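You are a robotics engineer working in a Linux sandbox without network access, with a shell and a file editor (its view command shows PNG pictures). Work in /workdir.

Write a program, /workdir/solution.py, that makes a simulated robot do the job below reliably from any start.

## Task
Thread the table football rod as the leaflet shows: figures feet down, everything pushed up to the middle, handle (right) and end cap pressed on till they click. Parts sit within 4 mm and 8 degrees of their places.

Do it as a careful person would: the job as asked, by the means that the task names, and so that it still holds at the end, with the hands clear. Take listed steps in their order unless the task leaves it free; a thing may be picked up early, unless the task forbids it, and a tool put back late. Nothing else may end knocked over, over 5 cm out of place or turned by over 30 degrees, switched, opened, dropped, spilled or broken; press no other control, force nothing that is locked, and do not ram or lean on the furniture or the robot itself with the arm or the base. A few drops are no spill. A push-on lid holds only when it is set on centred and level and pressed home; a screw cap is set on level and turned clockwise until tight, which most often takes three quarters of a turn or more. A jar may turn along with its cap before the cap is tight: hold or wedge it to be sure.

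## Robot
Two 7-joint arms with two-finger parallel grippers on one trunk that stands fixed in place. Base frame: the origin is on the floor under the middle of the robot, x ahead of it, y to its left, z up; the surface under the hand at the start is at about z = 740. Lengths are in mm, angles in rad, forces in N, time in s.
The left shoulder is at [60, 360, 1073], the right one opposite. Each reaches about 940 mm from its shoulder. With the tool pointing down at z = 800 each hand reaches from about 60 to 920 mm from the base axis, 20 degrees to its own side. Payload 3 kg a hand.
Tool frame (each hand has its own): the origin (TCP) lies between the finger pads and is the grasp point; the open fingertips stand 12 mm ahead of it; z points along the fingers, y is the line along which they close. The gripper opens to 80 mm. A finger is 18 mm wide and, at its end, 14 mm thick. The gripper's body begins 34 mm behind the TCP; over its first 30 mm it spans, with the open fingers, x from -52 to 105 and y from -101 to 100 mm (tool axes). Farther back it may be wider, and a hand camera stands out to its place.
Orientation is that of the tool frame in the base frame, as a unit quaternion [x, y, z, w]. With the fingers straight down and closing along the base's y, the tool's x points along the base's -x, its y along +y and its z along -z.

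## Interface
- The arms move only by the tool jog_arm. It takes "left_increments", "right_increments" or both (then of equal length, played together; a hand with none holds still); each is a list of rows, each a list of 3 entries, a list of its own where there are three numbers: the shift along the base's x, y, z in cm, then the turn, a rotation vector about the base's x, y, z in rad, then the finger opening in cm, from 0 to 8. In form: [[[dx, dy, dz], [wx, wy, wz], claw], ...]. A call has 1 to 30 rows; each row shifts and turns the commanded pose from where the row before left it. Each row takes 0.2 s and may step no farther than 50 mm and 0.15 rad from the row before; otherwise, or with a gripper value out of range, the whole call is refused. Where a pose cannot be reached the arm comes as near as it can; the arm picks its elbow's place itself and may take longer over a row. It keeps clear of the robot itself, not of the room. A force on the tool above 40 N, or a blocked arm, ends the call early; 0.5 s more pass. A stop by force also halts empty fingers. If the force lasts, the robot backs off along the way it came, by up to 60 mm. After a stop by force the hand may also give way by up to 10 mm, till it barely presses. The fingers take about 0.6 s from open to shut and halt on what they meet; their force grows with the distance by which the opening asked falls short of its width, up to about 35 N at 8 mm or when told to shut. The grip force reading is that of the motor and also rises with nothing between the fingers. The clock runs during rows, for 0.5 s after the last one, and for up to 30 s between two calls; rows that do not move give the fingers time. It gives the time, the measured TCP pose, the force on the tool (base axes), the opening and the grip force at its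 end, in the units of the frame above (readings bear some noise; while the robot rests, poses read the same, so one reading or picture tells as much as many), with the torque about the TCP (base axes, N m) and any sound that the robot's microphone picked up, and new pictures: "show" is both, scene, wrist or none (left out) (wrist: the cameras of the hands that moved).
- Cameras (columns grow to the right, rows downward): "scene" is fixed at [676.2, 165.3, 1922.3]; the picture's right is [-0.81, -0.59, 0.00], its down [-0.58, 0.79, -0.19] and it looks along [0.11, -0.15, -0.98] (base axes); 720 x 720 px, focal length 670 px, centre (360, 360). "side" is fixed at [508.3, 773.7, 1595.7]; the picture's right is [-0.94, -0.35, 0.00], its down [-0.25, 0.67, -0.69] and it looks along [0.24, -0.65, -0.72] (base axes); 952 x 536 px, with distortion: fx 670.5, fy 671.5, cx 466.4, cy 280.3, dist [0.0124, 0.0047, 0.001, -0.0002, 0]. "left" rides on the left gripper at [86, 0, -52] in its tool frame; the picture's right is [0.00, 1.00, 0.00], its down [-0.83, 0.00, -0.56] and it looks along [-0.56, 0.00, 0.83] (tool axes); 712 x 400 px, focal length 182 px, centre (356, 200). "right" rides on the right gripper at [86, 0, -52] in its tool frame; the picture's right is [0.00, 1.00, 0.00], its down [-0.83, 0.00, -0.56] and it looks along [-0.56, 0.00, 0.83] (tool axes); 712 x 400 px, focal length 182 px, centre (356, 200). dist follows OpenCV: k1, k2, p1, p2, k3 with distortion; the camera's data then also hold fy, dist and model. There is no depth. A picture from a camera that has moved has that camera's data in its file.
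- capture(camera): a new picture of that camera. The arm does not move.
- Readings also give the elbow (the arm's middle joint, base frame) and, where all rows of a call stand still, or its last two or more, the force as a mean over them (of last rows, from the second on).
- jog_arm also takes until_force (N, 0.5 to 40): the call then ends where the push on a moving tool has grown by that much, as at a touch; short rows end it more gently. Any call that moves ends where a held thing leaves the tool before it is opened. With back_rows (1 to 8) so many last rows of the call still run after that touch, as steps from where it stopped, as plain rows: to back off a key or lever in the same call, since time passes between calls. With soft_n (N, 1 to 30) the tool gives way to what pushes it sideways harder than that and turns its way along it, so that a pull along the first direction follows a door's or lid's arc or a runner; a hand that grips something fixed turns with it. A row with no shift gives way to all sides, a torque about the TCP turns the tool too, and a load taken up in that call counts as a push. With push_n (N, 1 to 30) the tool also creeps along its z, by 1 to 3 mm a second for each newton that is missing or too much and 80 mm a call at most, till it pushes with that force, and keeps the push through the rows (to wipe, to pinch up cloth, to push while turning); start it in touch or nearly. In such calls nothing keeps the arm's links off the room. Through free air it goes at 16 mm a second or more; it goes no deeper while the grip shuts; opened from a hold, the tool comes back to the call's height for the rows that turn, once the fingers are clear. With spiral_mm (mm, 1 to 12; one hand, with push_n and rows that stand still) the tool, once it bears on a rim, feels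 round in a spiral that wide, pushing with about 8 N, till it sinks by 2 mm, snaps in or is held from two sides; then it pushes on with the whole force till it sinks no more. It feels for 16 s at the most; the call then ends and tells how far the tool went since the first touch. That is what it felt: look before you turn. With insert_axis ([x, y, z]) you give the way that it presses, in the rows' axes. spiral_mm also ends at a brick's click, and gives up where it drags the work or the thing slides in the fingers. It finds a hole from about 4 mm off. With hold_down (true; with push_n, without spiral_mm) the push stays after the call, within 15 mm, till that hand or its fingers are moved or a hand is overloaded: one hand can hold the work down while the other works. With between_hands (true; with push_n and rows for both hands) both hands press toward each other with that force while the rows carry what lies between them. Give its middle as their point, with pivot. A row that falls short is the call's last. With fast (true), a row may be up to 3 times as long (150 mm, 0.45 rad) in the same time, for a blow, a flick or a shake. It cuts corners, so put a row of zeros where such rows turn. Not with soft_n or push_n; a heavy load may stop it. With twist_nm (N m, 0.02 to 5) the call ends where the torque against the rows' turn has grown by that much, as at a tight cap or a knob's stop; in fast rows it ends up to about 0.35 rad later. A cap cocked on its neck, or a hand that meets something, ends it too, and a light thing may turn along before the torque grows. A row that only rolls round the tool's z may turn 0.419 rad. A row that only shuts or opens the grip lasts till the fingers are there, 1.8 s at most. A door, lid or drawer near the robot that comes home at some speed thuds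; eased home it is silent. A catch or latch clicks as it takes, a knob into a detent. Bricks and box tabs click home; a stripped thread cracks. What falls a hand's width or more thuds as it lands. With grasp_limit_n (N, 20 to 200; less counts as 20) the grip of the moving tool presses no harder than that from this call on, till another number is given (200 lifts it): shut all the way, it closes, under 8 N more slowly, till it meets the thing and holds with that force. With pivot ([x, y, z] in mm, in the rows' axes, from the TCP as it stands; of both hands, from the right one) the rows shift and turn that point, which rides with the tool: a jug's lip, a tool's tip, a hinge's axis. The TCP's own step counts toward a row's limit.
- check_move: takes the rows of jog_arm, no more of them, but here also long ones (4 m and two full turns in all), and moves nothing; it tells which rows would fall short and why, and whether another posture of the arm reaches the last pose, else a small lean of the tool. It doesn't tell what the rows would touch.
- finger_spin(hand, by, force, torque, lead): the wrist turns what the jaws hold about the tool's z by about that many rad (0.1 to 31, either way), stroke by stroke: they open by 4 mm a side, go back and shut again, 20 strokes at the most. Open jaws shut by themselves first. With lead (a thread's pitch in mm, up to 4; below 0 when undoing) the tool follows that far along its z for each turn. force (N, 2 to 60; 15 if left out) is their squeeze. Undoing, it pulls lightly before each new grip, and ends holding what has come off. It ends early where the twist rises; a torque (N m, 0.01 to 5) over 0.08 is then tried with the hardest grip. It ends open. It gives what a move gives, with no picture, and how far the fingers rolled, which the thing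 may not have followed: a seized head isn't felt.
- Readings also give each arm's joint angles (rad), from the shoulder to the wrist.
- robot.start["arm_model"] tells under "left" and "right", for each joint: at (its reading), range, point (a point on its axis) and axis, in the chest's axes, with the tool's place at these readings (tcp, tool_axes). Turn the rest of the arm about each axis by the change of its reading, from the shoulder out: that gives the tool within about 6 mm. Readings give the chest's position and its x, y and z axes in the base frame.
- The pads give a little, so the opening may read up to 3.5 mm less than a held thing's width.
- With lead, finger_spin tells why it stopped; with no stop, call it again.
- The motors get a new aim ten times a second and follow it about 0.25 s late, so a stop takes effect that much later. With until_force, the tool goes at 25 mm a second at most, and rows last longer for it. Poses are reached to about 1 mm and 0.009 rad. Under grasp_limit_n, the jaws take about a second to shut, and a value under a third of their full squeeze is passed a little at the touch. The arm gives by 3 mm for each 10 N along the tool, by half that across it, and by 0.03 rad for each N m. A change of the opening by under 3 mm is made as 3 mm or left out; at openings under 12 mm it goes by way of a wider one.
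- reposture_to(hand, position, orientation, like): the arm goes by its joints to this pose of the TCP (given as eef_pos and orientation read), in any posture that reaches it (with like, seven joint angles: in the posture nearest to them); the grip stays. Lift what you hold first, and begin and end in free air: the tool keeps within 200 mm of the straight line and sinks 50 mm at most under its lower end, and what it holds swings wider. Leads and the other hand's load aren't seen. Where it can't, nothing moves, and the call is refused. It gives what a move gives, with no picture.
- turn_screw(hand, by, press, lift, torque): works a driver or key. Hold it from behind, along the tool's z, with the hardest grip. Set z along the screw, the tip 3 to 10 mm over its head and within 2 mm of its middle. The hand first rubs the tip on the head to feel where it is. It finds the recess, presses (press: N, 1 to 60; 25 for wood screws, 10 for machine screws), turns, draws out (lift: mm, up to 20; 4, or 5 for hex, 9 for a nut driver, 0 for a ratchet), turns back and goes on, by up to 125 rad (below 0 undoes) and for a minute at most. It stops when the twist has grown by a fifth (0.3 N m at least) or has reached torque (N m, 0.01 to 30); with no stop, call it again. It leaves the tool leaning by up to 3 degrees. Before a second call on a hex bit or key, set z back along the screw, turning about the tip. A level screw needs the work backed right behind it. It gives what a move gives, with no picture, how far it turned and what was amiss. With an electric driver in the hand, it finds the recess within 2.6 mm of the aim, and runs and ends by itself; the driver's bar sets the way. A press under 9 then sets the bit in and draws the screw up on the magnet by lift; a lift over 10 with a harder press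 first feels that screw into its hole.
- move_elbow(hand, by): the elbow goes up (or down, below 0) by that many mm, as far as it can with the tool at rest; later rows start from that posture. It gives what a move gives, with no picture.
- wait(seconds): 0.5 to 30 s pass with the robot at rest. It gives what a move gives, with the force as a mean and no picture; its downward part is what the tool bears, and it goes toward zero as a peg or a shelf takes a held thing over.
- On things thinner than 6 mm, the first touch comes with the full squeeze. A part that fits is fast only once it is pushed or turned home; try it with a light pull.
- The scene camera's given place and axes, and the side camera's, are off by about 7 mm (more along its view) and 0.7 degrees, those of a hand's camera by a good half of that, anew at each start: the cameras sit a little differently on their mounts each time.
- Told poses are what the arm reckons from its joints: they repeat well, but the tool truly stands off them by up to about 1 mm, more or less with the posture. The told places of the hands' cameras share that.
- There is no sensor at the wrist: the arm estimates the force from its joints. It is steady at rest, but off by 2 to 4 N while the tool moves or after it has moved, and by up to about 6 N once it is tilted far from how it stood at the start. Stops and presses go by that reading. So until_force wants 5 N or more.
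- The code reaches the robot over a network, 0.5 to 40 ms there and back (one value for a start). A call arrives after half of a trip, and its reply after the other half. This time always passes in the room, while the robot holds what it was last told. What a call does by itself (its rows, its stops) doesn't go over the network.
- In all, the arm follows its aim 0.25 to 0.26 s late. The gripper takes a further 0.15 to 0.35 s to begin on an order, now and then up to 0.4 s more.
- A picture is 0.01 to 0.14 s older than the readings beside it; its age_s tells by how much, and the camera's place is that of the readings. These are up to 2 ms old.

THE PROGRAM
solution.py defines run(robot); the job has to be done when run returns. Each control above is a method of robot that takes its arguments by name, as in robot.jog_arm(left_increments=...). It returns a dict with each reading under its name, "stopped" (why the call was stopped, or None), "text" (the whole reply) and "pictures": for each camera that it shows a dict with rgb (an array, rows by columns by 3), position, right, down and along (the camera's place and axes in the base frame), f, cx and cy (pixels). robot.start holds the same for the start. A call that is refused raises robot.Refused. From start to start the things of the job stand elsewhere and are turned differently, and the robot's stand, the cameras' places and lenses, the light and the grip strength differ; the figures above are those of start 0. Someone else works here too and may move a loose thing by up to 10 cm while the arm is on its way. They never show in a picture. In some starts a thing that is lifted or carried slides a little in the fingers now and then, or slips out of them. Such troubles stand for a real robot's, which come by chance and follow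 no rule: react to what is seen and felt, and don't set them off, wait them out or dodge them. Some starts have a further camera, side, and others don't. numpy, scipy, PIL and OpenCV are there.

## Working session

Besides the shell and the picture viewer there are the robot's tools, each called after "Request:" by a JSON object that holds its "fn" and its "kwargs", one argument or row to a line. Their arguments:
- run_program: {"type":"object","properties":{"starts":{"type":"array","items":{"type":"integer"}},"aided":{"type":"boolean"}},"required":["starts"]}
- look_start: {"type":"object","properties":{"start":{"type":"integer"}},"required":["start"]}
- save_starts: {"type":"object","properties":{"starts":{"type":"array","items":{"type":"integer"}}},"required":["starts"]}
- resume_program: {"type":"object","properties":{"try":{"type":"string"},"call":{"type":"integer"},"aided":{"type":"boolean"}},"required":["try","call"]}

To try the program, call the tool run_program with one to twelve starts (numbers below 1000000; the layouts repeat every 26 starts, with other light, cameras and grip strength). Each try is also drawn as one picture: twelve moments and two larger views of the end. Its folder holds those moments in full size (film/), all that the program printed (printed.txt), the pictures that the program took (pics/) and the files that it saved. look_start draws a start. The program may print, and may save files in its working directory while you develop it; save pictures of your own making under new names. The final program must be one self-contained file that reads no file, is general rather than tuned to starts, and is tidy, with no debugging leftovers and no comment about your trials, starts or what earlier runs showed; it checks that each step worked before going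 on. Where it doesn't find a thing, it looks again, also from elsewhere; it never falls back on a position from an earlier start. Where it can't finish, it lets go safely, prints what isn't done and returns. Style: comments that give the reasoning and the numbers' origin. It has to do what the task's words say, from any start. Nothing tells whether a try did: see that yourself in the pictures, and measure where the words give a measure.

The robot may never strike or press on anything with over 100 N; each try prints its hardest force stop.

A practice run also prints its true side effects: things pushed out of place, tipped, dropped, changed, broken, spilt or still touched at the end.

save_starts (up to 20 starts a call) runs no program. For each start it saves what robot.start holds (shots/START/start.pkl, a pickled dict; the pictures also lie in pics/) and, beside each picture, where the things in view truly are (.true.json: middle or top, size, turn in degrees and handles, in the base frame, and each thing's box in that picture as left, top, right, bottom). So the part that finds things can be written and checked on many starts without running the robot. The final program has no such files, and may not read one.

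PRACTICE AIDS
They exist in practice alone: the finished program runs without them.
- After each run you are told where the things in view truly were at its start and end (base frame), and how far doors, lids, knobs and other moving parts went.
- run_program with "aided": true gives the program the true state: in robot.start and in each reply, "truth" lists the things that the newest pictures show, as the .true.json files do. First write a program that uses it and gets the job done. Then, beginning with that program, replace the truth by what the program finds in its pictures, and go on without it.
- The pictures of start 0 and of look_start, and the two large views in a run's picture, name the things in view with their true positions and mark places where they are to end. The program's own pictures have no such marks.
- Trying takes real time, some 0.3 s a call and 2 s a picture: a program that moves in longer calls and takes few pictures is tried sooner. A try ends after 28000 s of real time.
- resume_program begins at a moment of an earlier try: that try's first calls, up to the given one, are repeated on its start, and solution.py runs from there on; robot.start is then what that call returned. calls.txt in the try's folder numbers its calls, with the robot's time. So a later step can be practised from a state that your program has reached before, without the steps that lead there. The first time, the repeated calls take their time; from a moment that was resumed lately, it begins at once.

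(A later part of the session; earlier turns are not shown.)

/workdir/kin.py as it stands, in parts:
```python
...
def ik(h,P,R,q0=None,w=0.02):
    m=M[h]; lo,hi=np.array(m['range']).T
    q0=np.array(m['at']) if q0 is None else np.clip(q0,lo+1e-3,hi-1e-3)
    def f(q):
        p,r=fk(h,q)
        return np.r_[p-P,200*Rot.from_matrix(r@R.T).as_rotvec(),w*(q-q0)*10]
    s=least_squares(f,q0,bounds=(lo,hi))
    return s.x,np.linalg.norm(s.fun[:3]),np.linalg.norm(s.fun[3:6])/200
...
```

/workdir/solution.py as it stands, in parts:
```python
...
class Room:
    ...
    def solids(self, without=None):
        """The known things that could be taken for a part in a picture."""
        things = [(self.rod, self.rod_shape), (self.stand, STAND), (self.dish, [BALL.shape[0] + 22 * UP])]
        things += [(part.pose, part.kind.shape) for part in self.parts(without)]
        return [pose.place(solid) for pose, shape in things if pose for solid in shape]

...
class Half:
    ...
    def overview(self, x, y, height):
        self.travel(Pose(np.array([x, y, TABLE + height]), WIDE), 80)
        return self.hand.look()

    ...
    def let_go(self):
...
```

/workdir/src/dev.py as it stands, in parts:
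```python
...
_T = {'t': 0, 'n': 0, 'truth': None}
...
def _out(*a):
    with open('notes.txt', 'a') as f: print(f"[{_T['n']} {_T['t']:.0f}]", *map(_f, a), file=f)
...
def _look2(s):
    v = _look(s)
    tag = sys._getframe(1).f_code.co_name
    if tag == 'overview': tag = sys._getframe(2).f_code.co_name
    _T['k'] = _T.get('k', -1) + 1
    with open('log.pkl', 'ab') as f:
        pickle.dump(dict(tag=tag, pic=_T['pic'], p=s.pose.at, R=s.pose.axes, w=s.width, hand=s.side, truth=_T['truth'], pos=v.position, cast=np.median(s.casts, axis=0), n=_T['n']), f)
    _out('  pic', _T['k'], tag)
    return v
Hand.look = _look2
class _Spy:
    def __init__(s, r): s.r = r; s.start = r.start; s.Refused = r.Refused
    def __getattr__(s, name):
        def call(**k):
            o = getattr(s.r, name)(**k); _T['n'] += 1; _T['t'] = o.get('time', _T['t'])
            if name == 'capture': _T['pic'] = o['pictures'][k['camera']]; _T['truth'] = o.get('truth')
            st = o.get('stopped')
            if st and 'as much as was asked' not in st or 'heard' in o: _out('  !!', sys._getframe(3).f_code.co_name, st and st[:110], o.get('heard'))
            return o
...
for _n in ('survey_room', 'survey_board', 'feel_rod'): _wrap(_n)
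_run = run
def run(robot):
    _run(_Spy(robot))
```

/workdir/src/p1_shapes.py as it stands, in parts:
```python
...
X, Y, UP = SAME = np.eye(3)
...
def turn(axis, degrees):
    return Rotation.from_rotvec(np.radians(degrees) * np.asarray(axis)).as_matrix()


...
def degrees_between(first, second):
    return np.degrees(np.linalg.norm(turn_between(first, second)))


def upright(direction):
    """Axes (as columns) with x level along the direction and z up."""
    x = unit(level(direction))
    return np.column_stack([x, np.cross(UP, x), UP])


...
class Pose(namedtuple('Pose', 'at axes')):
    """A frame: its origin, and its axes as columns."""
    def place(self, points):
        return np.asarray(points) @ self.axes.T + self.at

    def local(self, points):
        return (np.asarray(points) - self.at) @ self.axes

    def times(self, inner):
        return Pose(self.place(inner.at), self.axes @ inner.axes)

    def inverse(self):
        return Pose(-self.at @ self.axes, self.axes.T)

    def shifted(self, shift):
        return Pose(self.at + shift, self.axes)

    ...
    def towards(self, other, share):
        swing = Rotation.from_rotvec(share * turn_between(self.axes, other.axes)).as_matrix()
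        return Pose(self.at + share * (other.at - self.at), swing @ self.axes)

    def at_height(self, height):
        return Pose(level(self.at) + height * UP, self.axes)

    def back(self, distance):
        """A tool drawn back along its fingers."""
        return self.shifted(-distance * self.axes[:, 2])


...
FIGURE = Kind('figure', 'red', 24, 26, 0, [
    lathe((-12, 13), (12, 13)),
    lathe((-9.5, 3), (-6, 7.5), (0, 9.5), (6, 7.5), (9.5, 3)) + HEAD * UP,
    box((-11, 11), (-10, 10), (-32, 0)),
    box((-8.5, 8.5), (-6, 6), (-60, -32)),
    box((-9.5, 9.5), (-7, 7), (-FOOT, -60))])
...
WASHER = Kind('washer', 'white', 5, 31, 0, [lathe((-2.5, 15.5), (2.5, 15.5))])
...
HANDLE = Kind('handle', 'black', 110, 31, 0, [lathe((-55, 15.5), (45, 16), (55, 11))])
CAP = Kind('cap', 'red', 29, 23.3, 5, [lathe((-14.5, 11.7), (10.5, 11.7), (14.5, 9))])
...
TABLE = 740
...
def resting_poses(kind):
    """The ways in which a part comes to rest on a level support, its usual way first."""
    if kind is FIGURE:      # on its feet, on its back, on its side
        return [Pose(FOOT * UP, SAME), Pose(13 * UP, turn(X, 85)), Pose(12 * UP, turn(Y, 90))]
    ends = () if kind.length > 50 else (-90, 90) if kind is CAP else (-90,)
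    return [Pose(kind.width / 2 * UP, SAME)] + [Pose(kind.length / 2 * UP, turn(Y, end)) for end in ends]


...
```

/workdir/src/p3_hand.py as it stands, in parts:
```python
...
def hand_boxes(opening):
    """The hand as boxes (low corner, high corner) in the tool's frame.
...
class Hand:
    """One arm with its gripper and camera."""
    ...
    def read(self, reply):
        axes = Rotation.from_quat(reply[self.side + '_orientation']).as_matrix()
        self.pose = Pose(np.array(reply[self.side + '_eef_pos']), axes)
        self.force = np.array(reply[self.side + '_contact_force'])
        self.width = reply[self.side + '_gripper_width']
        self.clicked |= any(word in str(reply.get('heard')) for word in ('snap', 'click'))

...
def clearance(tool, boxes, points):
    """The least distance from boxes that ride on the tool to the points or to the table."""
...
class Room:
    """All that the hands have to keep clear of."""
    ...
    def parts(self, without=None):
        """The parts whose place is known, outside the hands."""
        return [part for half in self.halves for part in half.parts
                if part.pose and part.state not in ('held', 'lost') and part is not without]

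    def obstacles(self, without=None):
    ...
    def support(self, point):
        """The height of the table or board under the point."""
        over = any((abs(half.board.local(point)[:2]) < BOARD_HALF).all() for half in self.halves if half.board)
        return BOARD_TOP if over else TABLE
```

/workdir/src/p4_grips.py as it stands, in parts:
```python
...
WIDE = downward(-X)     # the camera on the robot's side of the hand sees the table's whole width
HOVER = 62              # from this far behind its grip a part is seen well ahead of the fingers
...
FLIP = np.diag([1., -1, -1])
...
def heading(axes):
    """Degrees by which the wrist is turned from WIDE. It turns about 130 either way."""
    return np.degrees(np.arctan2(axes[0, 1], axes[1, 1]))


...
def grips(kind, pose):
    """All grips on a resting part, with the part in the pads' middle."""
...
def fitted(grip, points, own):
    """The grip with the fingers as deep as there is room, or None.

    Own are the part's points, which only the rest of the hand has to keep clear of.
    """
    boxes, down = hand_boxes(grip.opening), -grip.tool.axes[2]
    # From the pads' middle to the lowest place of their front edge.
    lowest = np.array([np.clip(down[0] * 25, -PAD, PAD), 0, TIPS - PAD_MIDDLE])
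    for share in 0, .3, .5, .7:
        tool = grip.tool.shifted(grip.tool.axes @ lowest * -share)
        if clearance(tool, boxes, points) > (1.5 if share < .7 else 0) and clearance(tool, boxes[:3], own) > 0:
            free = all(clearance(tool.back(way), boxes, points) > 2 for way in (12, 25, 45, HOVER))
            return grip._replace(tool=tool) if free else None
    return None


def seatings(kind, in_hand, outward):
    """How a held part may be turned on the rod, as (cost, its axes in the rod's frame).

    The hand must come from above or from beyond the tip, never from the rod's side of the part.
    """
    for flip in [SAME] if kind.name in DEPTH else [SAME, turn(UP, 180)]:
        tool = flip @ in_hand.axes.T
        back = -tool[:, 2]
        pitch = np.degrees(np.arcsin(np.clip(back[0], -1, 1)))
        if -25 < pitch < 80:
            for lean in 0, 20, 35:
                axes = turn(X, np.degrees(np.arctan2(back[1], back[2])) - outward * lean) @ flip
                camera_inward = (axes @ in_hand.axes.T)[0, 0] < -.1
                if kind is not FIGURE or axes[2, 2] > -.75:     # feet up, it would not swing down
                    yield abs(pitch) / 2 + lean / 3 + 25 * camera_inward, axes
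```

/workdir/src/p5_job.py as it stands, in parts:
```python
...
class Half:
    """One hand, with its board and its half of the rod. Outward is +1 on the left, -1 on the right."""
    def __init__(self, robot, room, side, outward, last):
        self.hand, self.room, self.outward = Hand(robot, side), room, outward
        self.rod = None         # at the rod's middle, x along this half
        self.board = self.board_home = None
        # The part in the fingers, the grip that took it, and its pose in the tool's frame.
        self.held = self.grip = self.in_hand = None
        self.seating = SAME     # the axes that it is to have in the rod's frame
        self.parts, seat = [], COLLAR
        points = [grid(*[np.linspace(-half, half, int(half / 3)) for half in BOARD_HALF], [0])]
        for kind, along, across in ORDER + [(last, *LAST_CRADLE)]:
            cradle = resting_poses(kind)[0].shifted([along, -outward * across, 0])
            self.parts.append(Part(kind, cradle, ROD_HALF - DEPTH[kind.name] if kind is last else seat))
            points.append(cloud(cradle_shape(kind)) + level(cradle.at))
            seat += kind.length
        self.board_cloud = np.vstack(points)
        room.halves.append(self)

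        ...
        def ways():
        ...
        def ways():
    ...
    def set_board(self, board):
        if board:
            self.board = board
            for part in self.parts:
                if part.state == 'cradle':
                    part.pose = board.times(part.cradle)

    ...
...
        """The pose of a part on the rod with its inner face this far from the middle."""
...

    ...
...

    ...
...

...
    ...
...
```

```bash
        kind, room = part.kind, self.room
        view.hide(self.hand_solids() + room.solids())
        for score, guess in sightings(view, kind, room, resting_poses(kind))[:3]:
            self.note('sighting', part, guess, score)
            close = score > .3 and self.look_down_on(guess.at)
            if not close:
                continue
            close.hide(self.hand_solids() + room.solids())
            for score, pose in sightings(close, kind, room, resting_poses(kind)):
                self.note('close', part, pose, score, looks_right(close, kind, pose))
                if np.linalg.norm(pose.at - guess.at) < 60 and looks_right(close, kind, pose):
                    part.state, part.pose, part.view = 'loose', pose, close
                    cradle = self.board.times(part.cradle)
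                    lined_up = abs(pose.axes[:, 0] @ cradle.axes[:, 0]) if kind.name not in DEPTH \
                        else pose.axes[:, 0] @ cradle.axes[:, 0]
                    if np.linalg.norm(pose.at - cradle.at) < 6 and lined_up > .98:
                        part.state, part.pose = 'cradle', Pose(level(pose.at) + cradle.at[2] * UP, cradle.axes)
                    return True
        return False

    def on_rod(self, kind, distance, seating=SAME):
        """The pose of a part on the rod with its inner face this far from the middle."""
        return self.rod.times(Pose((distance + kind.length / 2) * X, seating))

    def distance(self, part):
        return self.rod.local(part.pose.at)[0] - part.kind.length / 2

    def see_on_rod(self, part, near):
        """Look for the part along the rod from above this distance. True if it is there."""
        kind, view = part.kind, None
        spot = self.over_rod(min(near + kind.length / 2, ROD_HALF + 10), HOVER)
        if np.linalg.norm(self.hand.pose.at - spot.at) > 55:
            self.travel(spot, 50)
        view = self.hand.look()

        def pose(change):
            return self.on_rod(kind, change[0], turn(X, change[1]))

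        def score(change):
            total, area = view.cover(kind.shape, pose(change), kind.colour)
            return view.outline(kind.shape, pose(change)) + .3 * total / area

        distances = np.arange(max(part.seat - 2, near - 90), min(near + 60, ROD_HALF - min(kind.length / 2, 15)), 2)
        start = max(grid(distances, (-24, -12, 0, 12, 24) if kind is FIGURE else (0,)), key=score)
        change, top = climb(score, (1, 4 if kind is FIGURE else 0), start)
        self.note('seen', part, change[0] - part.seat, change[0] - near, change[1], top)
        if top < .45:
            return False
        self.set_on_rod(part, *change)
        return True

    def set_on_rod(self, part, distance, swing=0):
        """Note the part's place on the rod, and that of those which it has pushed along."""
        part.state, part.pose = 'rod', self.on_rod(part.kind, distance, turn(X, swing))
        for earlier in self.parts[:self.parts.index(part)][::-1]:
            distance = max(min(self.distance(earlier), distance - earlier.kind.length), earlier.seat)
            earlier.pose = self.on_rod(earlier.kind, distance)

    def search(self, part):
        """Find a part that is not where it should be: on the rod, the board or the table."""
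        last = self.rod.local(part.pose.at)
        near = np.clip(last[0] - part.kind.length / 2, part.seat, ROD_HALF - part.kind.length / 2)
        if abs(last[1]) < 30 and self.see_on_rod(part, near):
            return
        if self.search_table(part, self.draw_board_out()):
            return
        for along, aside, height in (470, 130, 230), (200, 120, 260), (500, 50, 260), (0, 150, 260), (-300, 150, 300):
            x, y = self.rod.place([along, self.outward * aside, 0])[:2]
            if self.hand.reaches(Pose(np.array([x, y, TABLE + height]), WIDE)):
                if self.search_table(part, self.overview(x, y, height)):
                    return
        if not any(self.see_on_rod(part, near) for near in np.arange(ROD_HALF - 60, part.seat, -120)):
            raise Stuck(f'the {part.kind.name} is not to be found')

    # ------------------------------------------------------------ taking and putting down

    def usual_grip(self, part):
        """From above, camera outward, the fingertips 2.5 mm over the cradles' 4 mm rails."""
        kind = part.kind
        point = part.pose.place(kind.hold * X)
        height = point[2] + 4 if kind is FIGURE else BOARD_TOP + 6.5 + TIPS
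        return Grip(Pose(point, downward(part.pose.axes[:, 0])).at_height(height), part.pose,
                    kind.width, kind.width + 16, 0)

    def first_stage(self, kind, in_hand, seating):
        """The tool's poses before the rod's tip, and with the part just far enough on to stay."""
        on = ROD_HALF - DEPTH[kind.name] + 3 if kind.name in DEPTH else ROD_HALF - kind.length / 2 - 20
        return [self.on_rod(kind, distance, seating).times(in_hand.inverse()) for distance in (ROD_HALF + GAP, on)]

    def threading_grips(self, part, pose):
        """Grips on the part in this pose that fit and can also thread it, the easiest first."""
        kind, options = part.kind, []
        points, own = self.room.obstacles(without=part), pose.place(part.cloud)
        for grip in grips(kind, pose):
            in_hand = grip.tool.inverse().times(grip.part)
            if abs(in_hand.axes[1, 0]) < .5 or kind is FIGURE:      # no pad covers the bore
                options += [(grip.cost + cost, grip, axes) for cost, axes in seatings(kind, in_hand, self.outward)]
        known = {}
        for _, grip, seating in sorted(options, key=lambda option: option[0]):
            if id(grip) not in known:
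                known[id(grip)] = fitted(grip, points, own)
            grip = known[id(grip)]
            if grip:
                stage = self.first_stage(kind, grip.tool.inverse().times(grip.part), seating)
                if all(clearance(tool, hand_boxes(grip.opening), points) > 0 and abs(heading(tool.axes)) < 130
                       for tool in stage):
                    yield grip, seating, stage

    def in_reach(self, *way):
        """Whether the arm can go through the poses, from a neutral one."""
        start = Pose(self.rod.place([300, self.outward * 170, 100]), WIDE)
        way = [start, *way]
        way = [pose for first, last in zip(way, way[1:]) for pose in [*self.turned_via(first, last), last]]
        return self.hand.reaches(start, *way)

    def plan(self, part):
        """How to take a loose part: (grip, seating, None), or (grip, None, a better place for it)."""
        for grip, seating, stage in islice(self.threading_grips(part, part.pose), 25):
            if self.in_reach(grip.tool, *stage):
                return grip, seating, None
        points, own = self.room.obstacles(without=part), part.pose.place(part.cloud)
        options = (fitted(grip, points, own) for grip in sorted(grips(part.kind, part.pose), key=lambda g: g.cost))
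        options = list(islice((grip for grip in islice(filter(None, options), 40) if self.in_reach(grip.tool)), 5))
        for place in self.better_places(part) if options else []:
            for grip in options:
                tool = place.times(grip.part.inverse()).times(grip.tool)
                if (all(clearance(tool.back(way), hand_boxes(grip.opening), points) > 0 for way in (0, 25, HOVER))
                        and abs(heading(tool.axes)) < 130 and self.in_reach(grip.tool, tool)
                        and any(self.in_reach(second.tool, *stage)
                                for second, _, stage in islice(self.threading_grips(part, place), 6))):
                    return grip, None, place
        raise Stuck(f'the {part.kind.name} lies where the hand cannot take it')

    def better_places(self, part):
        """Poses for a part that keep its way of resting: its cradle, then free spots on the table."""
        pose, cradle = part.pose, self.board.times(part.cradle)
        if abs(pose.axes[2] @ cradle.axes[2]) > .9:
            yield cradle
            if part.kind is not FIGURE:
                yield cradle.slid(0, 0, 180)
        points = self.room.obstacles(without=part)
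        height = TABLE + pose.at[2] - self.room.support(pose.at)
        facing = upright(pose.axes[:, 0 if abs(pose.axes[2, 0]) < .7 and part.kind is not FIGURE else 2])
        spots = self.rod.place(grid(np.arange(-40, 561, 30), self.outward * np.arange(70, 220, 30), [0]))
        for spot in sorted(spots, key=lambda spot: np.linalg.norm(spot - pose.at) - .5 * self.off_rod(spot)):
            for degrees in range(0, 360, 45):
                place = Pose(spot, turn(UP, degrees) @ facing.T @ pose.axes).at_height(height)
                own = place.place(np.vstack(part.kind.shape))
                near = points[np.linalg.norm(points - place.at, axis=1) < 120]
                if self.room.on_table(own, 35).all() and (cdist(own, near) > 25).all():
                    yield place

    def take(self, part, grip):
        """Look at the part from just behind the grip, correct that, and close on the part."""
        hand, kind = self.hand, part.kind
        self.travel(grip.tool.back(HOVER), grip.opening)
        view = hand.look()
        if part.state == 'cradle':
            pose, _ = fit_resting([view], kind, part.pose, (2, 2, 0))
        else:
            pose, _ = fit_resting([view, part.view or view], kind, part.pose, (2, 2, 4, 2 if part.view else 0))
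        self.note('locate', part, part.pose.local(pose.at), degrees_between(pose.axes, part.pose.axes), view.outline(kind.shape, pose))
        if np.linalg.norm(pose.at - part.pose.at) > 8 or not looks_right(view, kind, pose):
            raise Trouble(f'the {kind.name} is not where it was')
        change = pose.times(part.pose.inverse())
        if abs(pose.axes[2, 0]) > .7 and kind is not FIGURE:    # upright and round, it has no direction
            change = Pose(pose.at - part.pose.at, SAME)
        tool = change.times(grip.tool)
        grip = grip._replace(tool=tool.at_height(max(tool.at[2], grip.tool.at[2])), part=change.times(grip.part))
        part.pose = pose
        hand.move(grip.tool.back(30), step=20)
        if hand.touch(grip.tool, 8):
            if hand.pose.at[2] > grip.tool.at[2] + 4:
                raise Trouble(f'the fingers met something over the {kind.name}')
            hand.move(hand.pose.shifted(.5 * UP))
        self.close(part, grip)

    def close(self, part, grip):
        hand = self.hand
        self.grip = grip
        # The full squeeze would flatten the rubber bumper's bore.
        hand.grip(0, grasp_limit_n=20 if part.kind is BUMPER else 200)
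        self.note('closed', part, hand.width, grip.width)
        if not -5 < hand.width - grip.width < 2.5:
            raise Trouble(f'the fingers missed the {part.kind.name}')
        # The pads have brought the part to their middle and into line with them.
        self.held = part
        self.in_hand = Pose(hand.pose.local(grip.part.at) - grip.tool.local(hand.pose.at) * 0, grip.tool.axes.T @ grip.part.axes)
        self.in_hand = Pose(self.in_hand.at * [1, 0, 1], self.in_hand.axes)
        if part.state != 'rod':
            part.state = 'held'
        hand.relax()

    def put_down(self, place):
        hand, part = self.hand, self.held
        tool = place.times(self.in_hand.inverse())
        self.travel(tool.back(40))
        hand.touch(tool.shifted(-2 * UP), 6)
        self.let_go()
        part.state, part.pose, part.view = 'loose', place, None

    def let_go(self):
        hand = self.hand
        hand.relax()
        if self.grip:
            hand.grip(max(self.grip.opening, hand.width + 8))
        self.held = self.grip = None
        hand.move(hand.aim.back(HOVER), step=25, rest=1)
        hand.settle()

    # ------------------------------------------------------------ on the rod

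    def carrying(self, distance):
        """The tool's pose that has the held part on the rod's axis at this distance."""
        return self.on_rod(self.held.kind, distance, self.seating).times(self.in_hand.inverse())

    def lean_for(self, part, in_hand):
        """A seating for the usual grip. Near the rod's middle the hand must lean towards the robot."""
        for lean in (0,) if part.kind is FIGURE else (0, 20, 35):
            seating = turn(X, -self.outward * lean)
            if self.hand.reaches(*[self.on_rod(part.kind, distance, seating).times(in_hand.inverse())
                                   for distance in (ROD_HALF, part.seat - 30)]):
                return seating
        return SAME

    def check_figure(self):
        """A figure is heavy and long enough to slide or turn between the pads: look how it sits."""
        hand = self.hand
        view, before = hand.look(), hand.pose.times(self.in_hand)
        pose = fit_held_figure(view, hand.pose, before)
        self.note('held', before.local(pose.at), degrees_between(pose.axes, before.axes), hand.width)
        moved = np.linalg.norm(pose.at - before.at) > 5 or degrees_between(pose.axes, before.axes) > 5
        if moved and looks_right(view, FIGURE, pose):
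            self.in_hand = hand.pose.inverse().times(pose)
            hand.move(hand.aim.shifted(15 * self.rod.axes[:, 0]))
            hand.move(self.carrying(ROD_HALF + 20), step=15, rest=1)
            hand.settle()
            return True
        return False

    def thread(self, part):
        """Bring the part on to the rod's tip, feeling round for the bore if it does not go.

        Returns whether it still sits in the fingers as it was taken.
        """
        hand, kind = self.hand, part.kind
        self.carry(self.carrying(ROD_HALF + GAP))
        moved = kind is FIGURE and self.check_figure()
        depth = min(20, DEPTH.get(kind.name, 30) - 10)
        # The rod has to part the squeezed rubber, which takes more force.
        force = 25 if kind is BUMPER else 12
        hand.clicked = False
        # The chamfers catch about 2.5 mm, and a part slides mostly downward between the pads.
        for lift, aside in [(z, 0) for z in (0, 3, -3, 6, -6, 9)] + [(0, 3), (0, -3), (3, 3), (3, -3)]:
            shift = lift * UP + aside * self.rod.axes[:, 1]
            if lift or aside:
                hand.move(self.carrying(ROD_HALF + 5).shifted(shift), step=8)
            hand.touch(self.carrying(ROD_HALF - depth).shifted(shift), force, step=5)
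            got = (self.carrying(ROD_HALF).at - hand.pose.at) @ self.rod.axes[:, 0]
            self.note('thread', part, lift, aside, got, hand.force)
            if got > 7:
                break
            hand.move(self.carrying(ROD_HALF + 5).shifted(shift), step=8)
        else:
            hand.move(self.carrying(ROD_HALF + 20))
            raise Trouble(f'the {kind.name} does not go on the rod')
        # The rod now tells where the part sits in the fingers.
        hand.relax()
        self.set_on_rod(part, ROD_HALF - got)
        self.note('in hand', self.in_hand.at, hand.pose.local(part.pose.at))
        self.in_hand = Pose(hand.pose.local(part.pose.at), self.in_hand.axes)
        return not moved

    def bring(self, part):
        """Get a part from the board or the table on to the rod, or else to a better place."""
        hand, usual = self.hand, part.state == 'cradle'
        if usual:
            grip, place = self.usual_grip(part), None
            self.seating = self.lean_for(part, grip.tool.inverse().times(grip.part))
        else:
            grip, self.seating, place = self.plan(part)
            self.note('plan', part, 'tool', grip.tool, grip.width, grip.opening, 'seating', self.seating is not None and Pose(0, self.seating), 'place', place)
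        self.take(part, grip)
        if not usual:
            hand.move(hand.aim.shifted(4 * UP), hand.aim.shifted(4 * UP).back(30), step=10)
        if place:
            self.put_down(place)
        elif not (self.thread(part) and usual):
            # This grip would foul the rod farther on: leave the part near the tip, to take it anew.
            hand.touch(self.first_stage(part.kind, self.in_hand, self.seating)[1], 12)
            self.set_on_rod(part, self.held_distance())
            self.let_go()
            part.state = 'lost'

    def held_distance(self):
        return self.rod.local(self.hand.pose.place(self.in_hand.at))[0] - self.held.kind.length / 2

    def take_on_rod(self, part):
        hand, kind = self.hand, part.kind
        in_hand = Pose(np.array([-kind.hold, 0, PAD_MIDDLE]), FLIP)
        self.seating = self.lean_for(part, in_hand)
        pose = self.on_rod(kind, self.distance(part), self.seating)
        grip = Grip(pose.times(in_hand.inverse()), pose, kind.width, kind.width + 16, 0)
        self.travel(grip.tool.back(HOVER), grip.opening)
        if hand.touch(grip.tool, 8) and hand.pose.at[2] > grip.tool.at[2] + 3:
            raise Trouble(f'the fingers met something over the {kind.name}')
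        self.close(part, grip)
        self.in_hand = Pose(hand.pose.local(pose.at), FLIP)

    def goal(self, part):
        """Where the hand leaves a part on the rod.

        The next part pushes a figure the last stretch, over which it swings into hanging plumb.
        This also spares the arm the reach to the middle with the hand upright.
        """
        return max(part.seat + 35, 200) if part.kind is FIGURE else part.seat

    def push_home(self, part):
        """Slide the held part inward until it rests on the one before it."""
        hand, goal = self.hand, self.goal(part)
        if part.kind is FIGURE:
            hand.move(self.carrying(min(goal, self.held_distance())), step=10)
            return
        if self.held_distance() > goal + 10:
            hand.move(self.carrying(goal + 10), step=10)
        for force in 8, 16:
            hand.touch(self.carrying(goal - 6), force)
            if self.held_distance() < goal + 2.5:
                break
        self.note('home', part, self.held_distance() - goal)

    def press_on(self, part):
        """Press the handle or cap on until it clicks.

        The arm gives 1.6 N a mm, so its aim goes up to 24 mm beyond, for just under 40 N.
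        """
        hand = self.hand
        hand.touch(self.carrying(part.seat), 12)
        for beyond in 0, 5, 10, 14, 17, 20, 22, 24:
            if hand.clicked:
                return
            hand.move(self.carrying(part.seat - beyond), step=2.5, rest=1)
            self.note('press', part, beyond, self.held_distance() - part.seat, hand.force, hand.clicked)

    def finish(self, part):
        """Take a part that is on the rod to its place, let go, and look whether it is there."""
        if not self.held:
            self.take_on_rod(part)
        closed = part.kind.name in DEPTH
        (self.press_on if closed else self.push_home)(part)
        felt = self.held_distance()
        self.set_on_rod(part, felt)
        self.let_go()
        if not self.see_on_rod(part, felt):
            raise Trouble(f'the {part.kind.name} is not on the rod')
        # Touch is good to 1 mm and the picture to 2.5; a figure's place is not final yet.
        errors = np.array([felt, self.distance(part)]) - self.goal(part)
        if (errors < ((15, 15) if part.kind is FIGURE else (2.5, 4.5))).all() and (self.hand.clicked or not closed):
            part.state = 'home'

    def break_off(self, part):
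        """After a failed step: get the hand empty and clear, and count the part as lost."""
        hand = self.hand
        if self.held:
            part.pose = hand.pose.times(self.in_hand)
        if part.state == 'held' and hand.width > self.grip.width / 2:
            try:
                self.put_down(self.grip.part)
            except Trouble:
                self.let_go()
        else:
            self.let_go()
        part.state = 'lost'

    def fit(self, part):
        steps = {'lost': self.search, 'cradle': self.bring, 'loose': self.bring, 'rod': self.finish}
        for _ in range(24):
            if part.state == 'home':
                return
            try:
                steps[part.state](part)
            except Stuck:
                raise
            except Trouble as trouble:
                self.note('TROUBLE', part, repr(trouble)[:70])
                self.break_off(part)
        raise Stuck(f'the {part.kind.name} would not go to its place')

    def set_plumb(self, part):
        """Friction can keep a figure a few degrees askew. Pads that close on its head right it."""
        hand = self.hand
        for _ in range(3):
            view = self.overview(*self.rod.place([part.seat + 60, self.outward * 90, 0])[:2], 200)

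            def score(change):
                pose = self.on_rod(FIGURE, part.seat + change[0], turn(X, change[1]))
                total, area = view.cover(FIGURE.shape, pose, 'red')
                return view.outline(FIGURE.shape, pose) + .3 * total / area

            change, top = climb(score, (1.5, 4), max(grid([0], np.arange(-30, 31, 3)), key=score))
            self.note('plumb', change, top)
            if abs(change[1]) < 3:
                return
            head = self.on_rod(FIGURE, part.seat).place((HEAD + 3) * UP)
            tools = [Pose(head, downward(self.rod.axes[:, 0], pitch)).back(PAD_MIDDLE) for pitch in (0, 12, 24, 34)]
            tool = next((tool for tool in tools if self.in_reach(tool.back(40), tool)), tools[-1])
            self.travel(tool.back(40), 50)
            if not hand.touch(tool, 8):
                hand.grip(0, grasp_limit_n=20)
                self.note('head', hand.width, hand.force, tool)
                hand.grip(40)
            hand.move(tool.back(HOVER))
        raise Trouble('a figure hangs askew')

    def work(self):
        self.find_dish(self.survey_board())
        self.draw_board_out()
        self.feel_rod()
        for part in self.parts:
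            self.fit(part)
        for part in self.parts:
            if part.kind is FIGURE:
                self.set_plumb(part)


def run(robot):
    room = Room()
    right, left = Half(robot, room, 'right', -1, HANDLE), Half(robot, room, 'left', 1, CAP)
    left.park()
    right.survey_room()
    for half in right, left:
        try:
            half.work()
        except Trouble as trouble:
            print(f'The {half.hand.side} half is not done: {trouble}.')
            half.let_go()
        half.put_board_back()
        half.park()
E
rm src/p4_job.py
python3 - <<'E'
p=open('/workdir/src/p1_shapes.py').read()
p=p.replace('''from collections import namedtuple
''','''from collections import namedtuple
from itertools import islice
''').replace('''from scipy.spatial.transform''','''from scipy.spatial.distance import cdist
from scipy.spatial.transform''').replace('''class Slipped(Trouble):
    """The part has left the fingers."""
''','''class Stuck(Trouble):
    """Trying again would not help."""
''')
open('/workdir/src/p1_shapes.py','w').write(p)
p=open('/workdir/src/p3_hand.py').read()
p=p.replace("raise (Slipped if 'left the tool' in stopped else Trouble)(stopped)","raise Trouble(stopped)")
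p=p.replace("""        self.state, self.pose = 'cradle', None
""","""        self.state, self.pose = 'cradle', None
        self.view = None            # the picture from above that a loose part was found in
""")
open('/workdir/src/p3_hand.py','w').write(p)
E
cat > mk.sh <<'E'
cd /workdir/src; cat p1_*.py p2_*.py p3_*.py p4_*.py p5_*.py > ../solution.py; [ "$1" = final ] || cat dev.py "$@" >> ../solution.py
E
sh mk.sh; python3 -c "exec(open('solution.py').read())"; cat kin.py | head -40
```

```text
import numpy as np, pickle
from scipy.spatial.transform import Rotation as Rot
from scipy.optimize import least_squares
d=pickle.load(open('/workdir/shots/0/start.pkl','rb'))
M=d['arm_model']; CH=np.array([0,0,1073.])
def fk(h,q,allp=False):
    m=M[h]; R=np.eye(3); t=np.zeros(3); pts=[];axs=[]
    for i in range(7):
        a=np.array(m['axis'][i]);a=a/np.linalg.norm(a);p=np.array(m['point'][i])
        pts.append(R@p+t+CH);axs.append(R@a)
        Ri=Rot.from_rotvec(a*(q[i]-m['at'][i])).as_matrix()
        t=R@(p-Ri@p)+t;R=R@Ri
    P=R@np.array(m['tcp'])+t+CH; Rt=R@np.array(m['tool_axes']).T
    return (P,Rt,np.array(pts),np.array(axs)) if allp else (P,Rt)
def ik(h,P,R,q0=None,w=0.02):
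    m=M[h]; lo,hi=np.array(m['range']).T
    q0=np.array(m['at']) if q0 is None else np.clip(q0,lo+1e-3,hi-1e-3)
    def f(q):
        p,r=fk(h,q)
        return np.r_[p-P,200*Rot.from_matrix(r@R.T).as_rotvec(),w*(q-q0)*10]
    s=least_squares(f,q0,bounds=(lo,hi))
    return s.x,np.linalg.norm(s.fun[:3]),np.linalg.norm(s.fun[3:6])/200
def ori(xdir_deg,pitch=0,roll=0):
    """tool x along azimuth; pitch>0 swings fingers towards -tool x ; roll about tool x"""
    a=np.radians(xdir_deg); x=np.array([np.cos(a),np.sin(a),0]); z=np.array([0,0,-1.]); y=np.cross(z,x)
    R=np.c_[x,y,z]
    return R@Rot.from_euler('X',roll,degrees=True).as_matrix()@Rot.from_euler('Y',-pitch,degrees=True).as_matrix()
```

```bash
cd /workdir && cat > dev/mock.py <<'E'
import sys,time;sys.path.insert(0,'/workdir')
import kin,pickle,numpy as np
np.set_printoptions(precision=1,suppress=True,linewidth=220)
for f in('p1_shapes','p2_vision','p3_hand','p4_grips','p5_job'): exec(open(f'/workdir/src/{f}.py').read())
class Rb: start=kin.d
_c={}
def reaches(s,*way):
    s.calls=getattr(s,'calls',0)+1
    q=None;prev=s.aim
    for p in way:
        key=(s.side,tuple(np.round(p.at)),tuple(np.round(p.axes.ravel(),2)))
        if key not in _c:
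            n=int(degrees_between(prev.axes,p.axes)/50)+1
            for k in range(1,n+1):
                m=prev.towards(p,k/n); q,e,a=kin.ik(s.side,m.at,m.axes,q)
            _c[key]=(q,e<1.5 and a<.01)
        q,ok=_c[key];prev=p
        if not ok: return False
    return True
Hand.reaches=reaches
def world():
    room=Room();R,L=Half(Rb,room,'right',-1,HANDLE),Half(Rb,room,'left',1,CAP)
    room.rod=Pose(np.array([820,80,854.5]),upright(Y));room.stand=room.rod.at_height(TABLE)
    for h,y in (R,-130),(L,360):
        h.rod=Pose(room.rod.at,upright(h.outward*Y));h.set_board(Pose(np.array([646,y,748.]),h.rod.axes))
    room.dish=Pose(np.array([690,-420,740.]),SAME)
    return room,R,L
def upto(h,k):
    for i,p in enumerate(h.parts):
        p.state='cradle';p.pose=h.board.times(p.cradle)
        if i<k: p.state='home';p.pose=h.on_rod(p.kind,p.seat)
if __name__=='__main__':
    room,R,L=world();rng=np.random.default_rng(int(sys.argv[1]))
    for n in range(int(sys.argv[2])):
        h=(R,L)[n%2];k=rng.integers(9);upto(R,9);upto(L,0);upto(h,k);part=h.parts[k];ways=resting_poses(part.kind)
        while 1:
            m=rng.integers(len(ways))
            if part.kind is FIGURE and m==0 or part.kind is WASHER and m==0: continue
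            p=h.rod.place([rng.uniform(200,540),h.outward*rng.uniform(-50,220),0]);yaw=rng.uniform(-180,180) if rng.random()<.5 else rng.normal(90,10)
            pose=Pose(p,turn(UP,yaw)@ways[m].axes).at_height(room.support(p)+ways[m].at[2])
            if cdist(pose.place(part.cloud),(lambda P:P[(np.linalg.norm(P-pose.at,axis=1)<120)&(abs(P[:,2]-748)>.1)])(room.obstacles(part))).min(initial=99)>3 and len({room.support(c) for c in pose.place(part.cloud)})==1: break
        part.state='loose';part.pose=pose;t=time.time();h.hand.calls=0
        try:
            g,s,pl=h.plan(part);r=f'head {heading(g.tool.axes):.0f} pitch {np.degrees(np.arcsin(-g.tool.axes[2,0])):.0f} w {g.width} op {g.opening:.0f} dz {g.tool.at[2]-pose.at[2]:.1f} '+(f'place {pl.at}' if pl else f'direct {(h.first_stage(part.kind,g.tool.inverse().times(g.part),s)[0].axes[:,2])}')
        except Stuck: r='STUCK'
        print(h.hand.side[0],k,part.kind.name,'mode',m,'at',h.rod.local(pose.at)[:2]*[1,h.outward],f'yaw {yaw:.0f}',r,f'{time.time()-t:.1f}s {h.hand.calls}',flush=True)
E
(timeout 500 python3 dev/mock.py 1 30 > /tmp/m1 2>&1 &) ; timeout 500 python3 dev/mock.py 2 30 > /tmp/m2 2>&1; sleep 5; cat /tmp/m1 /tmp/m2
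```

```text
r 4 spring mode 1 at [523.2 -11.1] yaw 99 head 105 pitch -22 w 21 op 37 dz 22.7 direct [-0.   0.9 -0.4] 2.5s 16
l 7 bearing mode 0 at [481.4  60.5] yaw 93 head 87 pitch -0 w 35 op 51 dz 4.5 direct [ 0.  0. -1.] 0.2s 1
r 7 bearing mode 1 at [383.  39.] yaw 85 head 90 pitch -40 w 35 op 51 dz 15.4 direct [-0.   0.8 -0.6] 0.8s 1
l 1 tube mode 0 at [245.6  58.8] yaw -86 STUCK 7.6s 0
r 4 spring mode 0 at [295.3  81. ] yaw 63 STUCK 0.5s 0
l 6 bumper mode 0 at [384.   24.8] yaw 169 STUCK 0.2s 0
r 6 bumper mode 0 at [418.1 180.2] yaw 89 head -89 pitch -0 w 29 op 45 dz 4.5 direct [ 0.  0. -1.] 0.2s 1
l 0 figure mode 1 at [265.1 -28. ] yaw 99 STUCK 1.4s 0
r 7 bearing mode 1 at [360.4  24. ] yaw 52 STUCK 2.3s 0
l 7 bearing mode 0 at [484.1  26.1] yaw 50 head -50 pitch -0 w 35 op 51 dz 4.5 direct [ 0.  0. -1.] 0.3s 1
r 6 bumper mode 1 at [527.6  -9.4] yaw 142 head 15 pitch -0 w 29 op 45 dz 6.5 place [ 750. -480.  751.] 2.1s 32
l 7 bearing mode 0 at [481.1 189.1] yaw 98 head 82 pitch -0 w 35 op 51 dz 4.5 direct [ 0.  0. -1.] 0.1s 1
r 6 bumper mode 1 at [272.  174.4] yaw 117 head 0 pitch -12 w 29 op 45 dz 6.4 direct [-0.   1.  -0.2] 0.1s 1
l 4 spring mode 0 at [327.5  35.5] yaw 99 STUCK 0.4s 0
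r 5 washer mode 1 at [289.2  63.7] yaw 48 STUCK 3.0s 0
l 0 figure mode 2 at [538.7  15.7] yaw -154 head -26 pitch 24 w 26 op 42 dz 9.5 direct [ 0.2 -0.9 -0.3] 2.2s 8
r 1 tube mode 0 at [327.9  63.6] yaw 80 head 100 pitch -40 w 21 op 37 dz 7.0 direct [-0.   0.6 -0.8] 1.9s 1
l 1 tube mode 0 at [485.5 146.1] yaw -19 head 19 pitch -0 w 21 op 37 dz 6.9 direct [ 0.  0. -1.] 0.3s 1
r 5 washer mode 1 at [237.3   4.9] yaw -67 STUCK 2.9s 0
r 7 bearing mode 1 at [263.9 -35.1] yaw 57 STUCK 2.6s 0
l 6 bumper mode 0 at [251.   66.8] yaw 95 head -5 pitch 12 w 22 op 38 dz 4.4 place [609.  437.5 762.5] 0.9s 6
r 5 washer mode 1 at [401.8 182.8] yaw 141 STUCK 2.9s 0
l 4 spring mode 0 at [482.   84.5] yaw 100 head 80 pitch -0 w 21 op 37 dz 4.5 direct [ 0.  0. -1.] 0.1s 1
r 5 washer mode 1 at [273.5 -22.8] yaw 73 STUCK 2.5s 0
l 4 spring mode 1 at [505.2 175.5] yaw 171 head 0 pitch -0 w 21 op 37 dz 15.5 place [750. 460. 760.] 88.7s 3509
r 4 spring mode 1 at [460.4  59.9] yaw -118 head 0 pitch -12 w 21 op 37 dz 15.4 direct [-0.   1.  -0.2] 1.1s 1
```

```bash
cd /workdir && python3 - <<'E'
p=open('src/p5_job.py').read()
a=p.index('    def threading_grips');b=p.index('    def better_places')
p=p[:a]+'''    def in_reach(self, pose):
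        """Whether the arm gets to the pose from a neutral one. Near poses share their answer."""
        key = (*np.round(pose.at / 8), *np.round(pose.axes.ravel() * 15))
        if key not in self.reach:
            neutral = Pose(self.rod.place([300, self.outward * 170, 100]), WIDE)
            self.reach[key] = abs(heading(pose.axes)) < 130 and self.hand.reaches(neutral, pose)
        return self.reach[key]

    def threading_grip(self, part, pose):
        """The easiest grip on the part in this pose that can also thread it: (grip, seating) or None."""
        kind, options = part.kind, []
        points, own = self.room.obstacles(without=part), pose.place(part.cloud)
        for grip in grips(kind, pose):
            in_hand = grip.tool.inverse().times(grip.part)
            if abs(in_hand.axes[1, 0]) < .5 or kind is FIGURE:      # no pad covers the bore
                options += [(grip.cost + cost, grip, axes) for cost, axes in seatings(kind, in_hand, self.outward)]
        known = {}
        for _, grip, seating in sorted(options, key=lambda option: option[0]):
            if id(grip) not in known:
                known[id(grip)] = fitted(grip, points, own)
            grip = known[id(grip)]
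            if grip:
                stage = self.first_stage(kind, grip.tool.inverse().times(grip.part), seating)
                if (all(clearance(tool, hand_boxes(grip.opening), points) > 0 for tool in stage)
                        and all(map(self.in_reach, [*stage, grip.tool]))):
                    return grip, seating
        return None

    def plan(self, part):
        """How to take a loose part: (grip, seating, None), or (grip, None, a better place for it)."""
        direct = self.threading_grip(part, part.pose)
        if direct:
            return (*direct, None)
        points, own = self.room.obstacles(without=part), part.pose.place(part.cloud)
        options = (fitted(grip, points, own) for grip in sorted(grips(part.kind, part.pose), key=lambda g: g.cost))
        options = list(islice((grip for grip in options if grip and self.in_reach(grip.tool)), 5))
        for place in islice(self.better_places(part), 60 if options else 0):
            for grip in options:
                tool = place.times(grip.part.inverse()).times(grip.tool)
                if (all(clearance(tool.back(way), hand_boxes(grip.opening), points) > 0 for way in (0, 25, HOVER))
                        and self.in_reach(tool)):
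                    if self.threading_grip(part, place):
                        return grip, None, place
                    break
        raise Stuck(f'the {part.kind.name} lies where the hand cannot take it')

'''+p[b:]
p=p.replace('''        self.seating = SAME     # the axes''','''        self.reach = {}
        self.seating = SAME     # the axes''')
p=p.replace("if self.in_reach(tool.back(40), tool))","if self.in_reach(tool.back(40)) and self.in_reach(tool))")
p=p.replace('''        self.in_hand = Pose(hand.pose.local(grip.part.at) - grip.tool.local(hand.pose.at) * 0, grip.tool.axes.T @ grip.part.axes)
        self.in_hand = Pose(self.in_hand.at * [1, 0, 1], self.in_hand.axes)
''','''        planned = grip.tool.inverse().times(grip.part)
        self.in_hand = planned.shifted(-grip.tool.local(hand.pose.at) * [1, 0, 1])
''')
p=p.replace('''        self.in_hand = Pose(hand.pose.local(pose.at), FLIP)

    def goal''','''        self.in_hand = Pose(hand.pose.local(pose.at), FLIP)

    def goal''')
open('src/p5_job.py','w').write(p)
p=open('src/p4_grips.py').read()
p=p.replace("for lean in 0, 20, 35:","for lean in 0, 20, 35, 50:")
open('src/p4_grips.py','w').write(p)
E
(timeout 500 python3 dev/mock.py 1 30 > /tmp/m1 2>&1 &) ; timeout 500 python3 dev/mock.py 2 30 > /tmp/m2 2>&1; sleep 15; cat /tmp/m1 /tmp/m2 | awk '{s=$0; if (s ~ /STUCK/ || s ~ /place/ || s ~ /^l.*mode [12]/) print s}'
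```

```text
l 1 tube mode 0 at [245.6  58.8] yaw -86 STUCK 6.8s 0
r 4 spring mode 0 at [295.3  81. ] yaw 63 STUCK 0.4s 0
l 6 bumper mode 0 at [384.   24.8] yaw 169 STUCK 0.2s 0
l 0 figure mode 1 at [265.1 -28. ] yaw 99 STUCK 1.2s 0
r 7 bearing mode 1 at [360.4  24. ] yaw 52 STUCK 2.1s 0
l 4 spring mode 0 at [327.5  35.5] yaw 99 STUCK 0.3s 0
r 5 washer mode 1 at [289.2  63.7] yaw 48 STUCK 2.6s 0
l 0 figure mode 2 at [538.7  15.7] yaw -154 head -26 pitch 24 w 26 op 42 dz 9.5 direct [ 0.2 -0.9 -0.3] 4.8s 16
r 5 washer mode 1 at [237.3   4.9] yaw -67 STUCK 2.6s 0
l 3 washer mode 1 at [226.2  81.9] yaw -132 STUCK 54.6s 46
l 4 spring mode 1 at [528.1  58.4] yaw 125 head 45 pitch -32 w 21 op 37 dz 14.8 direct [ 0.2 -0.8 -0.5] 3.2s 24
l 3 washer mode 1 at [205.7  83.3] yaw 84 STUCK 51.4s 45
r 4 spring mode 1 at [350.5   6.5] yaw 92 STUCK 2.0s 0
l 6 bumper mode 1 at [539.7  20.8] yaw 79 head 90 pitch -32 w 29 op 45 dz 13.8 direct [ 0.2 -0.8 -0.5] 5.0s 28
l 1 tube mode 0 at [326.4  78.8] yaw -100 STUCK 7.0s 0
r 4 spring mode 0 at [394.   -7.2] yaw 87 STUCK 0.3s 0
l 6 bumper mode 1 at [215.6  -2.8] yaw 13 STUCK 2.8s 0
r 7 bearing mode 1 at [263.9 -35.1] yaw 57 STUCK 2.2s 0
l 6 bumper mode 0 at [251.   66.8] yaw 95 head -5 pitch 12 w 22 op 38 dz 4.4 place [609.  437.5 762.5] 0.9s 6
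r 5 washer mode 1 at [401.8 182.8] yaw 141 STUCK 2.5s 0
r 5 washer mode 1 at [273.5 -22.8] yaw 73 STUCK 2.2s 0
l 4 spring mode 1 at [505.2 175.5] yaw 171 head 0 pitch -32 w 21 op 37 dz 14.8 direct [ 0.2 -0.8 -0.5] 2.3s 14
l 5 washer mode 1 at [353.2  81.9] yaw 91 STUCK 42.4s 55
l 6 bumper mode 1 at [349.8  31.6] yaw 87 STUCK 2.1s 0
l 8 cap mode 1 at [462.  -32.7] yaw -16 head 30 pitch 24 w 23.3 op 39 dz 9.6 direct [ 0.2 -0.9 -0.3] 2.9s 8
r 0 figure mode 2 at [409.  -26.7] yaw 43 STUCK 1.4s 0
r 3 washer mode 1 at [386.6  28.1] yaw -179 STUCK 2.2s 0
r 3 washer mode 1 at [229.6  76.9] yaw 90 STUCK 26.2s 20
l 3 washer mode 1 at [503.1  15.1] yaw -39 STUCK 45.4s 64
r 3 washer mode 1 at [288.2  64.1] yaw 54 STUCK 2.7s 0
l 2 figure mode 2 at [252.2  89.8] yaw 100 STUCK 2.4s 0
r 5 washer mode 1 at [450.5 188.2] yaw -110 STUCK 2.4s 0
l 1 tube mode 0 at [280.7 -29.5] yaw 88 STUCK 4.8s 0
r 0 figure mode 2 at [296.4  81.6] yaw 79 STUCK 2.6s 0
l 6 bumper mode 1 at [320.7   1.4] yaw -115 STUCK 2.2s 0
r 4 spring mode 1 at [409.   26.4] yaw 70 STUCK 1.9s 0
r 6 bumper mode 0 at [257.9  -8.5] yaw 35 STUCK 0.3s 0
l 8 cap mode 2 at [527.6 216.7] yaw 36 STUCK 5.3s 58
r 8 handle mode 0 at [348.2  12.5] yaw -119 STUCK 5.6s 0
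l 2 figure mode 1 at [229.9  -9.3] yaw 44 STUCK 1.9s 0
```

```bash
cd /workdir && python3 - <<'E'
p=open('src/p4_grips.py').read()
p=p.replace("for share in 0, .3, .5, .7:","for share, margin in (0, 1.5), (.3, 1.5), (.5, 1.5), (.7, 1), (.87, 0):")
p=p.replace("> (1.5 if share < .7 else 0) and","> margin and")
open('src/p4_grips.py','w').write(p)
p=open('src/dev.py').read()
p=p.replace("if tag == 'overview': tag","if tag in ('overview',): tag")
p=p.replace("""    _out('  pic', _T['k'], tag)
""","""    _out('  pic', _T['k'], tag)
    if tag == 'look_down_on' and _T['truth'] and _T.get('part'):
        nm = _T['part'].kind.name
        _out('  TRUTH', [(x['centre'], x['yaw'], x['tilt']) for x in _T['truth'] if nm in x['name'] and np.linalg.norm(np.array(x['centre'][:2]) - v.position[:2]) < 140])
""")
p=p.replace("hand=s.side, truth","hand=s.side, part=_T.get('part') and _T['part'].kind.name, solids=[x.astype(np.float32) for x in _T['half'].room.solids()] if _T.get('half') else None, boards=[h.board and tuple(h.board) for h in _T['half'].room.halves] if _T.get('half') else None, truth")
p=p.replace("""            o = getattr(s.r, name)(**k); _T['n'] += 1;""","""            o = _T['hook'](s.r, k) if name == 'jog_arm' and _T.get('hook') else getattr(s.r, name)(**k)
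            _T['n'] += 1;""")
p=p.replace("sys._getframe(3).f_code.co_name, st and st[:110]","sys._getframe(2).f_code.co_name, sys._getframe(3).f_code.co_name, st and st[:70]")
p=p.replace("""_run = run
""","""_fit0 = Half.fit
def _fit1(s, part):
    _T['part'] = part; _T['half'] = s
    _fit0(s, part)
Half.fit = _fit1
_run = run
""")
open('src/dev.py','w').write(p)
E
cat > src/dev_skip.py <<'E'
_fit = Half.fit
def _fit2(s, part):
    try: _fit(s, part)
    except Trouble as e:
        _out('  SKIP', part, repr(e)[:100]); print('SKIP', s.hand.side, part.kind.name, e); s.let_go()
        s.overview(720, 80 + s.outward * 330, 260)
        _out('  TRUTH', [(x['centre'], x['yaw'], x['tilt']) for x in _T['truth'] or [] if part.kind.name in x['name']])
        if part.state != 'loose': part.pose = None
        for q in s.parts[s.parts.index(part) + 1:-1]: q.seat -= part.kind.length
        s.skipped = getattr(s, 'skipped', []) + [part]
Half.fit = _fit2
_sor = Half.set_on_rod
def _sor2(s, part, *a):
    allp = s.parts; s.parts = [p for p in allp if p not in getattr(s, 'skipped', [])]
    try: _sor(s, part, *a)
    finally: s.parts = allp
Half.set_on_rod = _sor2
_plumb = Half.set_plumb
Half.set_plumb = lambda s, part: None if part in getattr(s, 'skipped', []) else _plumb(s, part)
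E
cat > src/dev_inject.py <<'E'
# ---- development only: let go of a carried part at a random moment, to practise finding it again
_P, _T0, _T1 = .5, .5, 5.
_close = Half.close
def _close2(s, part, grip):
    first = not hasattr(part, 'tried'); part.tried = True
    _close(s, part, grip)
    if 'rng' not in _T: _T['rng'] = np.random.default_rng(int(abs(s.hand.mount.sum()) * 1000))
    _T['hook'] = None
    if first and _T['rng'].random() < _P:
        left = [int(_T['rng'].uniform(_T0, _T1) / .2)]
        def hook(r, k):
            key = s.hand.side + '_increments'
            if not s.held or key not in k or k[key][0][2] > 0: _T['hook'] = None; return r.jog_arm(**k)
            rows = k[key]
            if left[0] >= len(rows):
                left[0] -= len(rows) + 2; left[0] = max(left[0], 0); return r.jog_arm(**k)
            _T['hook'] = None; n = left[0]
            rows = rows[:n] + [[a, b, min(8, (s.hand.width + 8) / 10)] for a, b, c in (rows[n:] + [[[0, 0, 0], [0, 0, 0], 0]] * 3)[:3]]
            o = dict(r.jog_arm(**{**k, key: rows[:30]}))
            _out('  DROP', part, 'row', n, o[s.hand.side + '_eef_pos'])
            o[s.hand.side + '_gripper_width'] = 0.; o['stopped'] = 'the held thing left the tool'
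            return o
        _T['hook'] = hook
Half.close = _close2
E
sh mk.sh dev_skip.py; python3 -c "exec(open('solution.py').read())"
```

```text
(no output)
```

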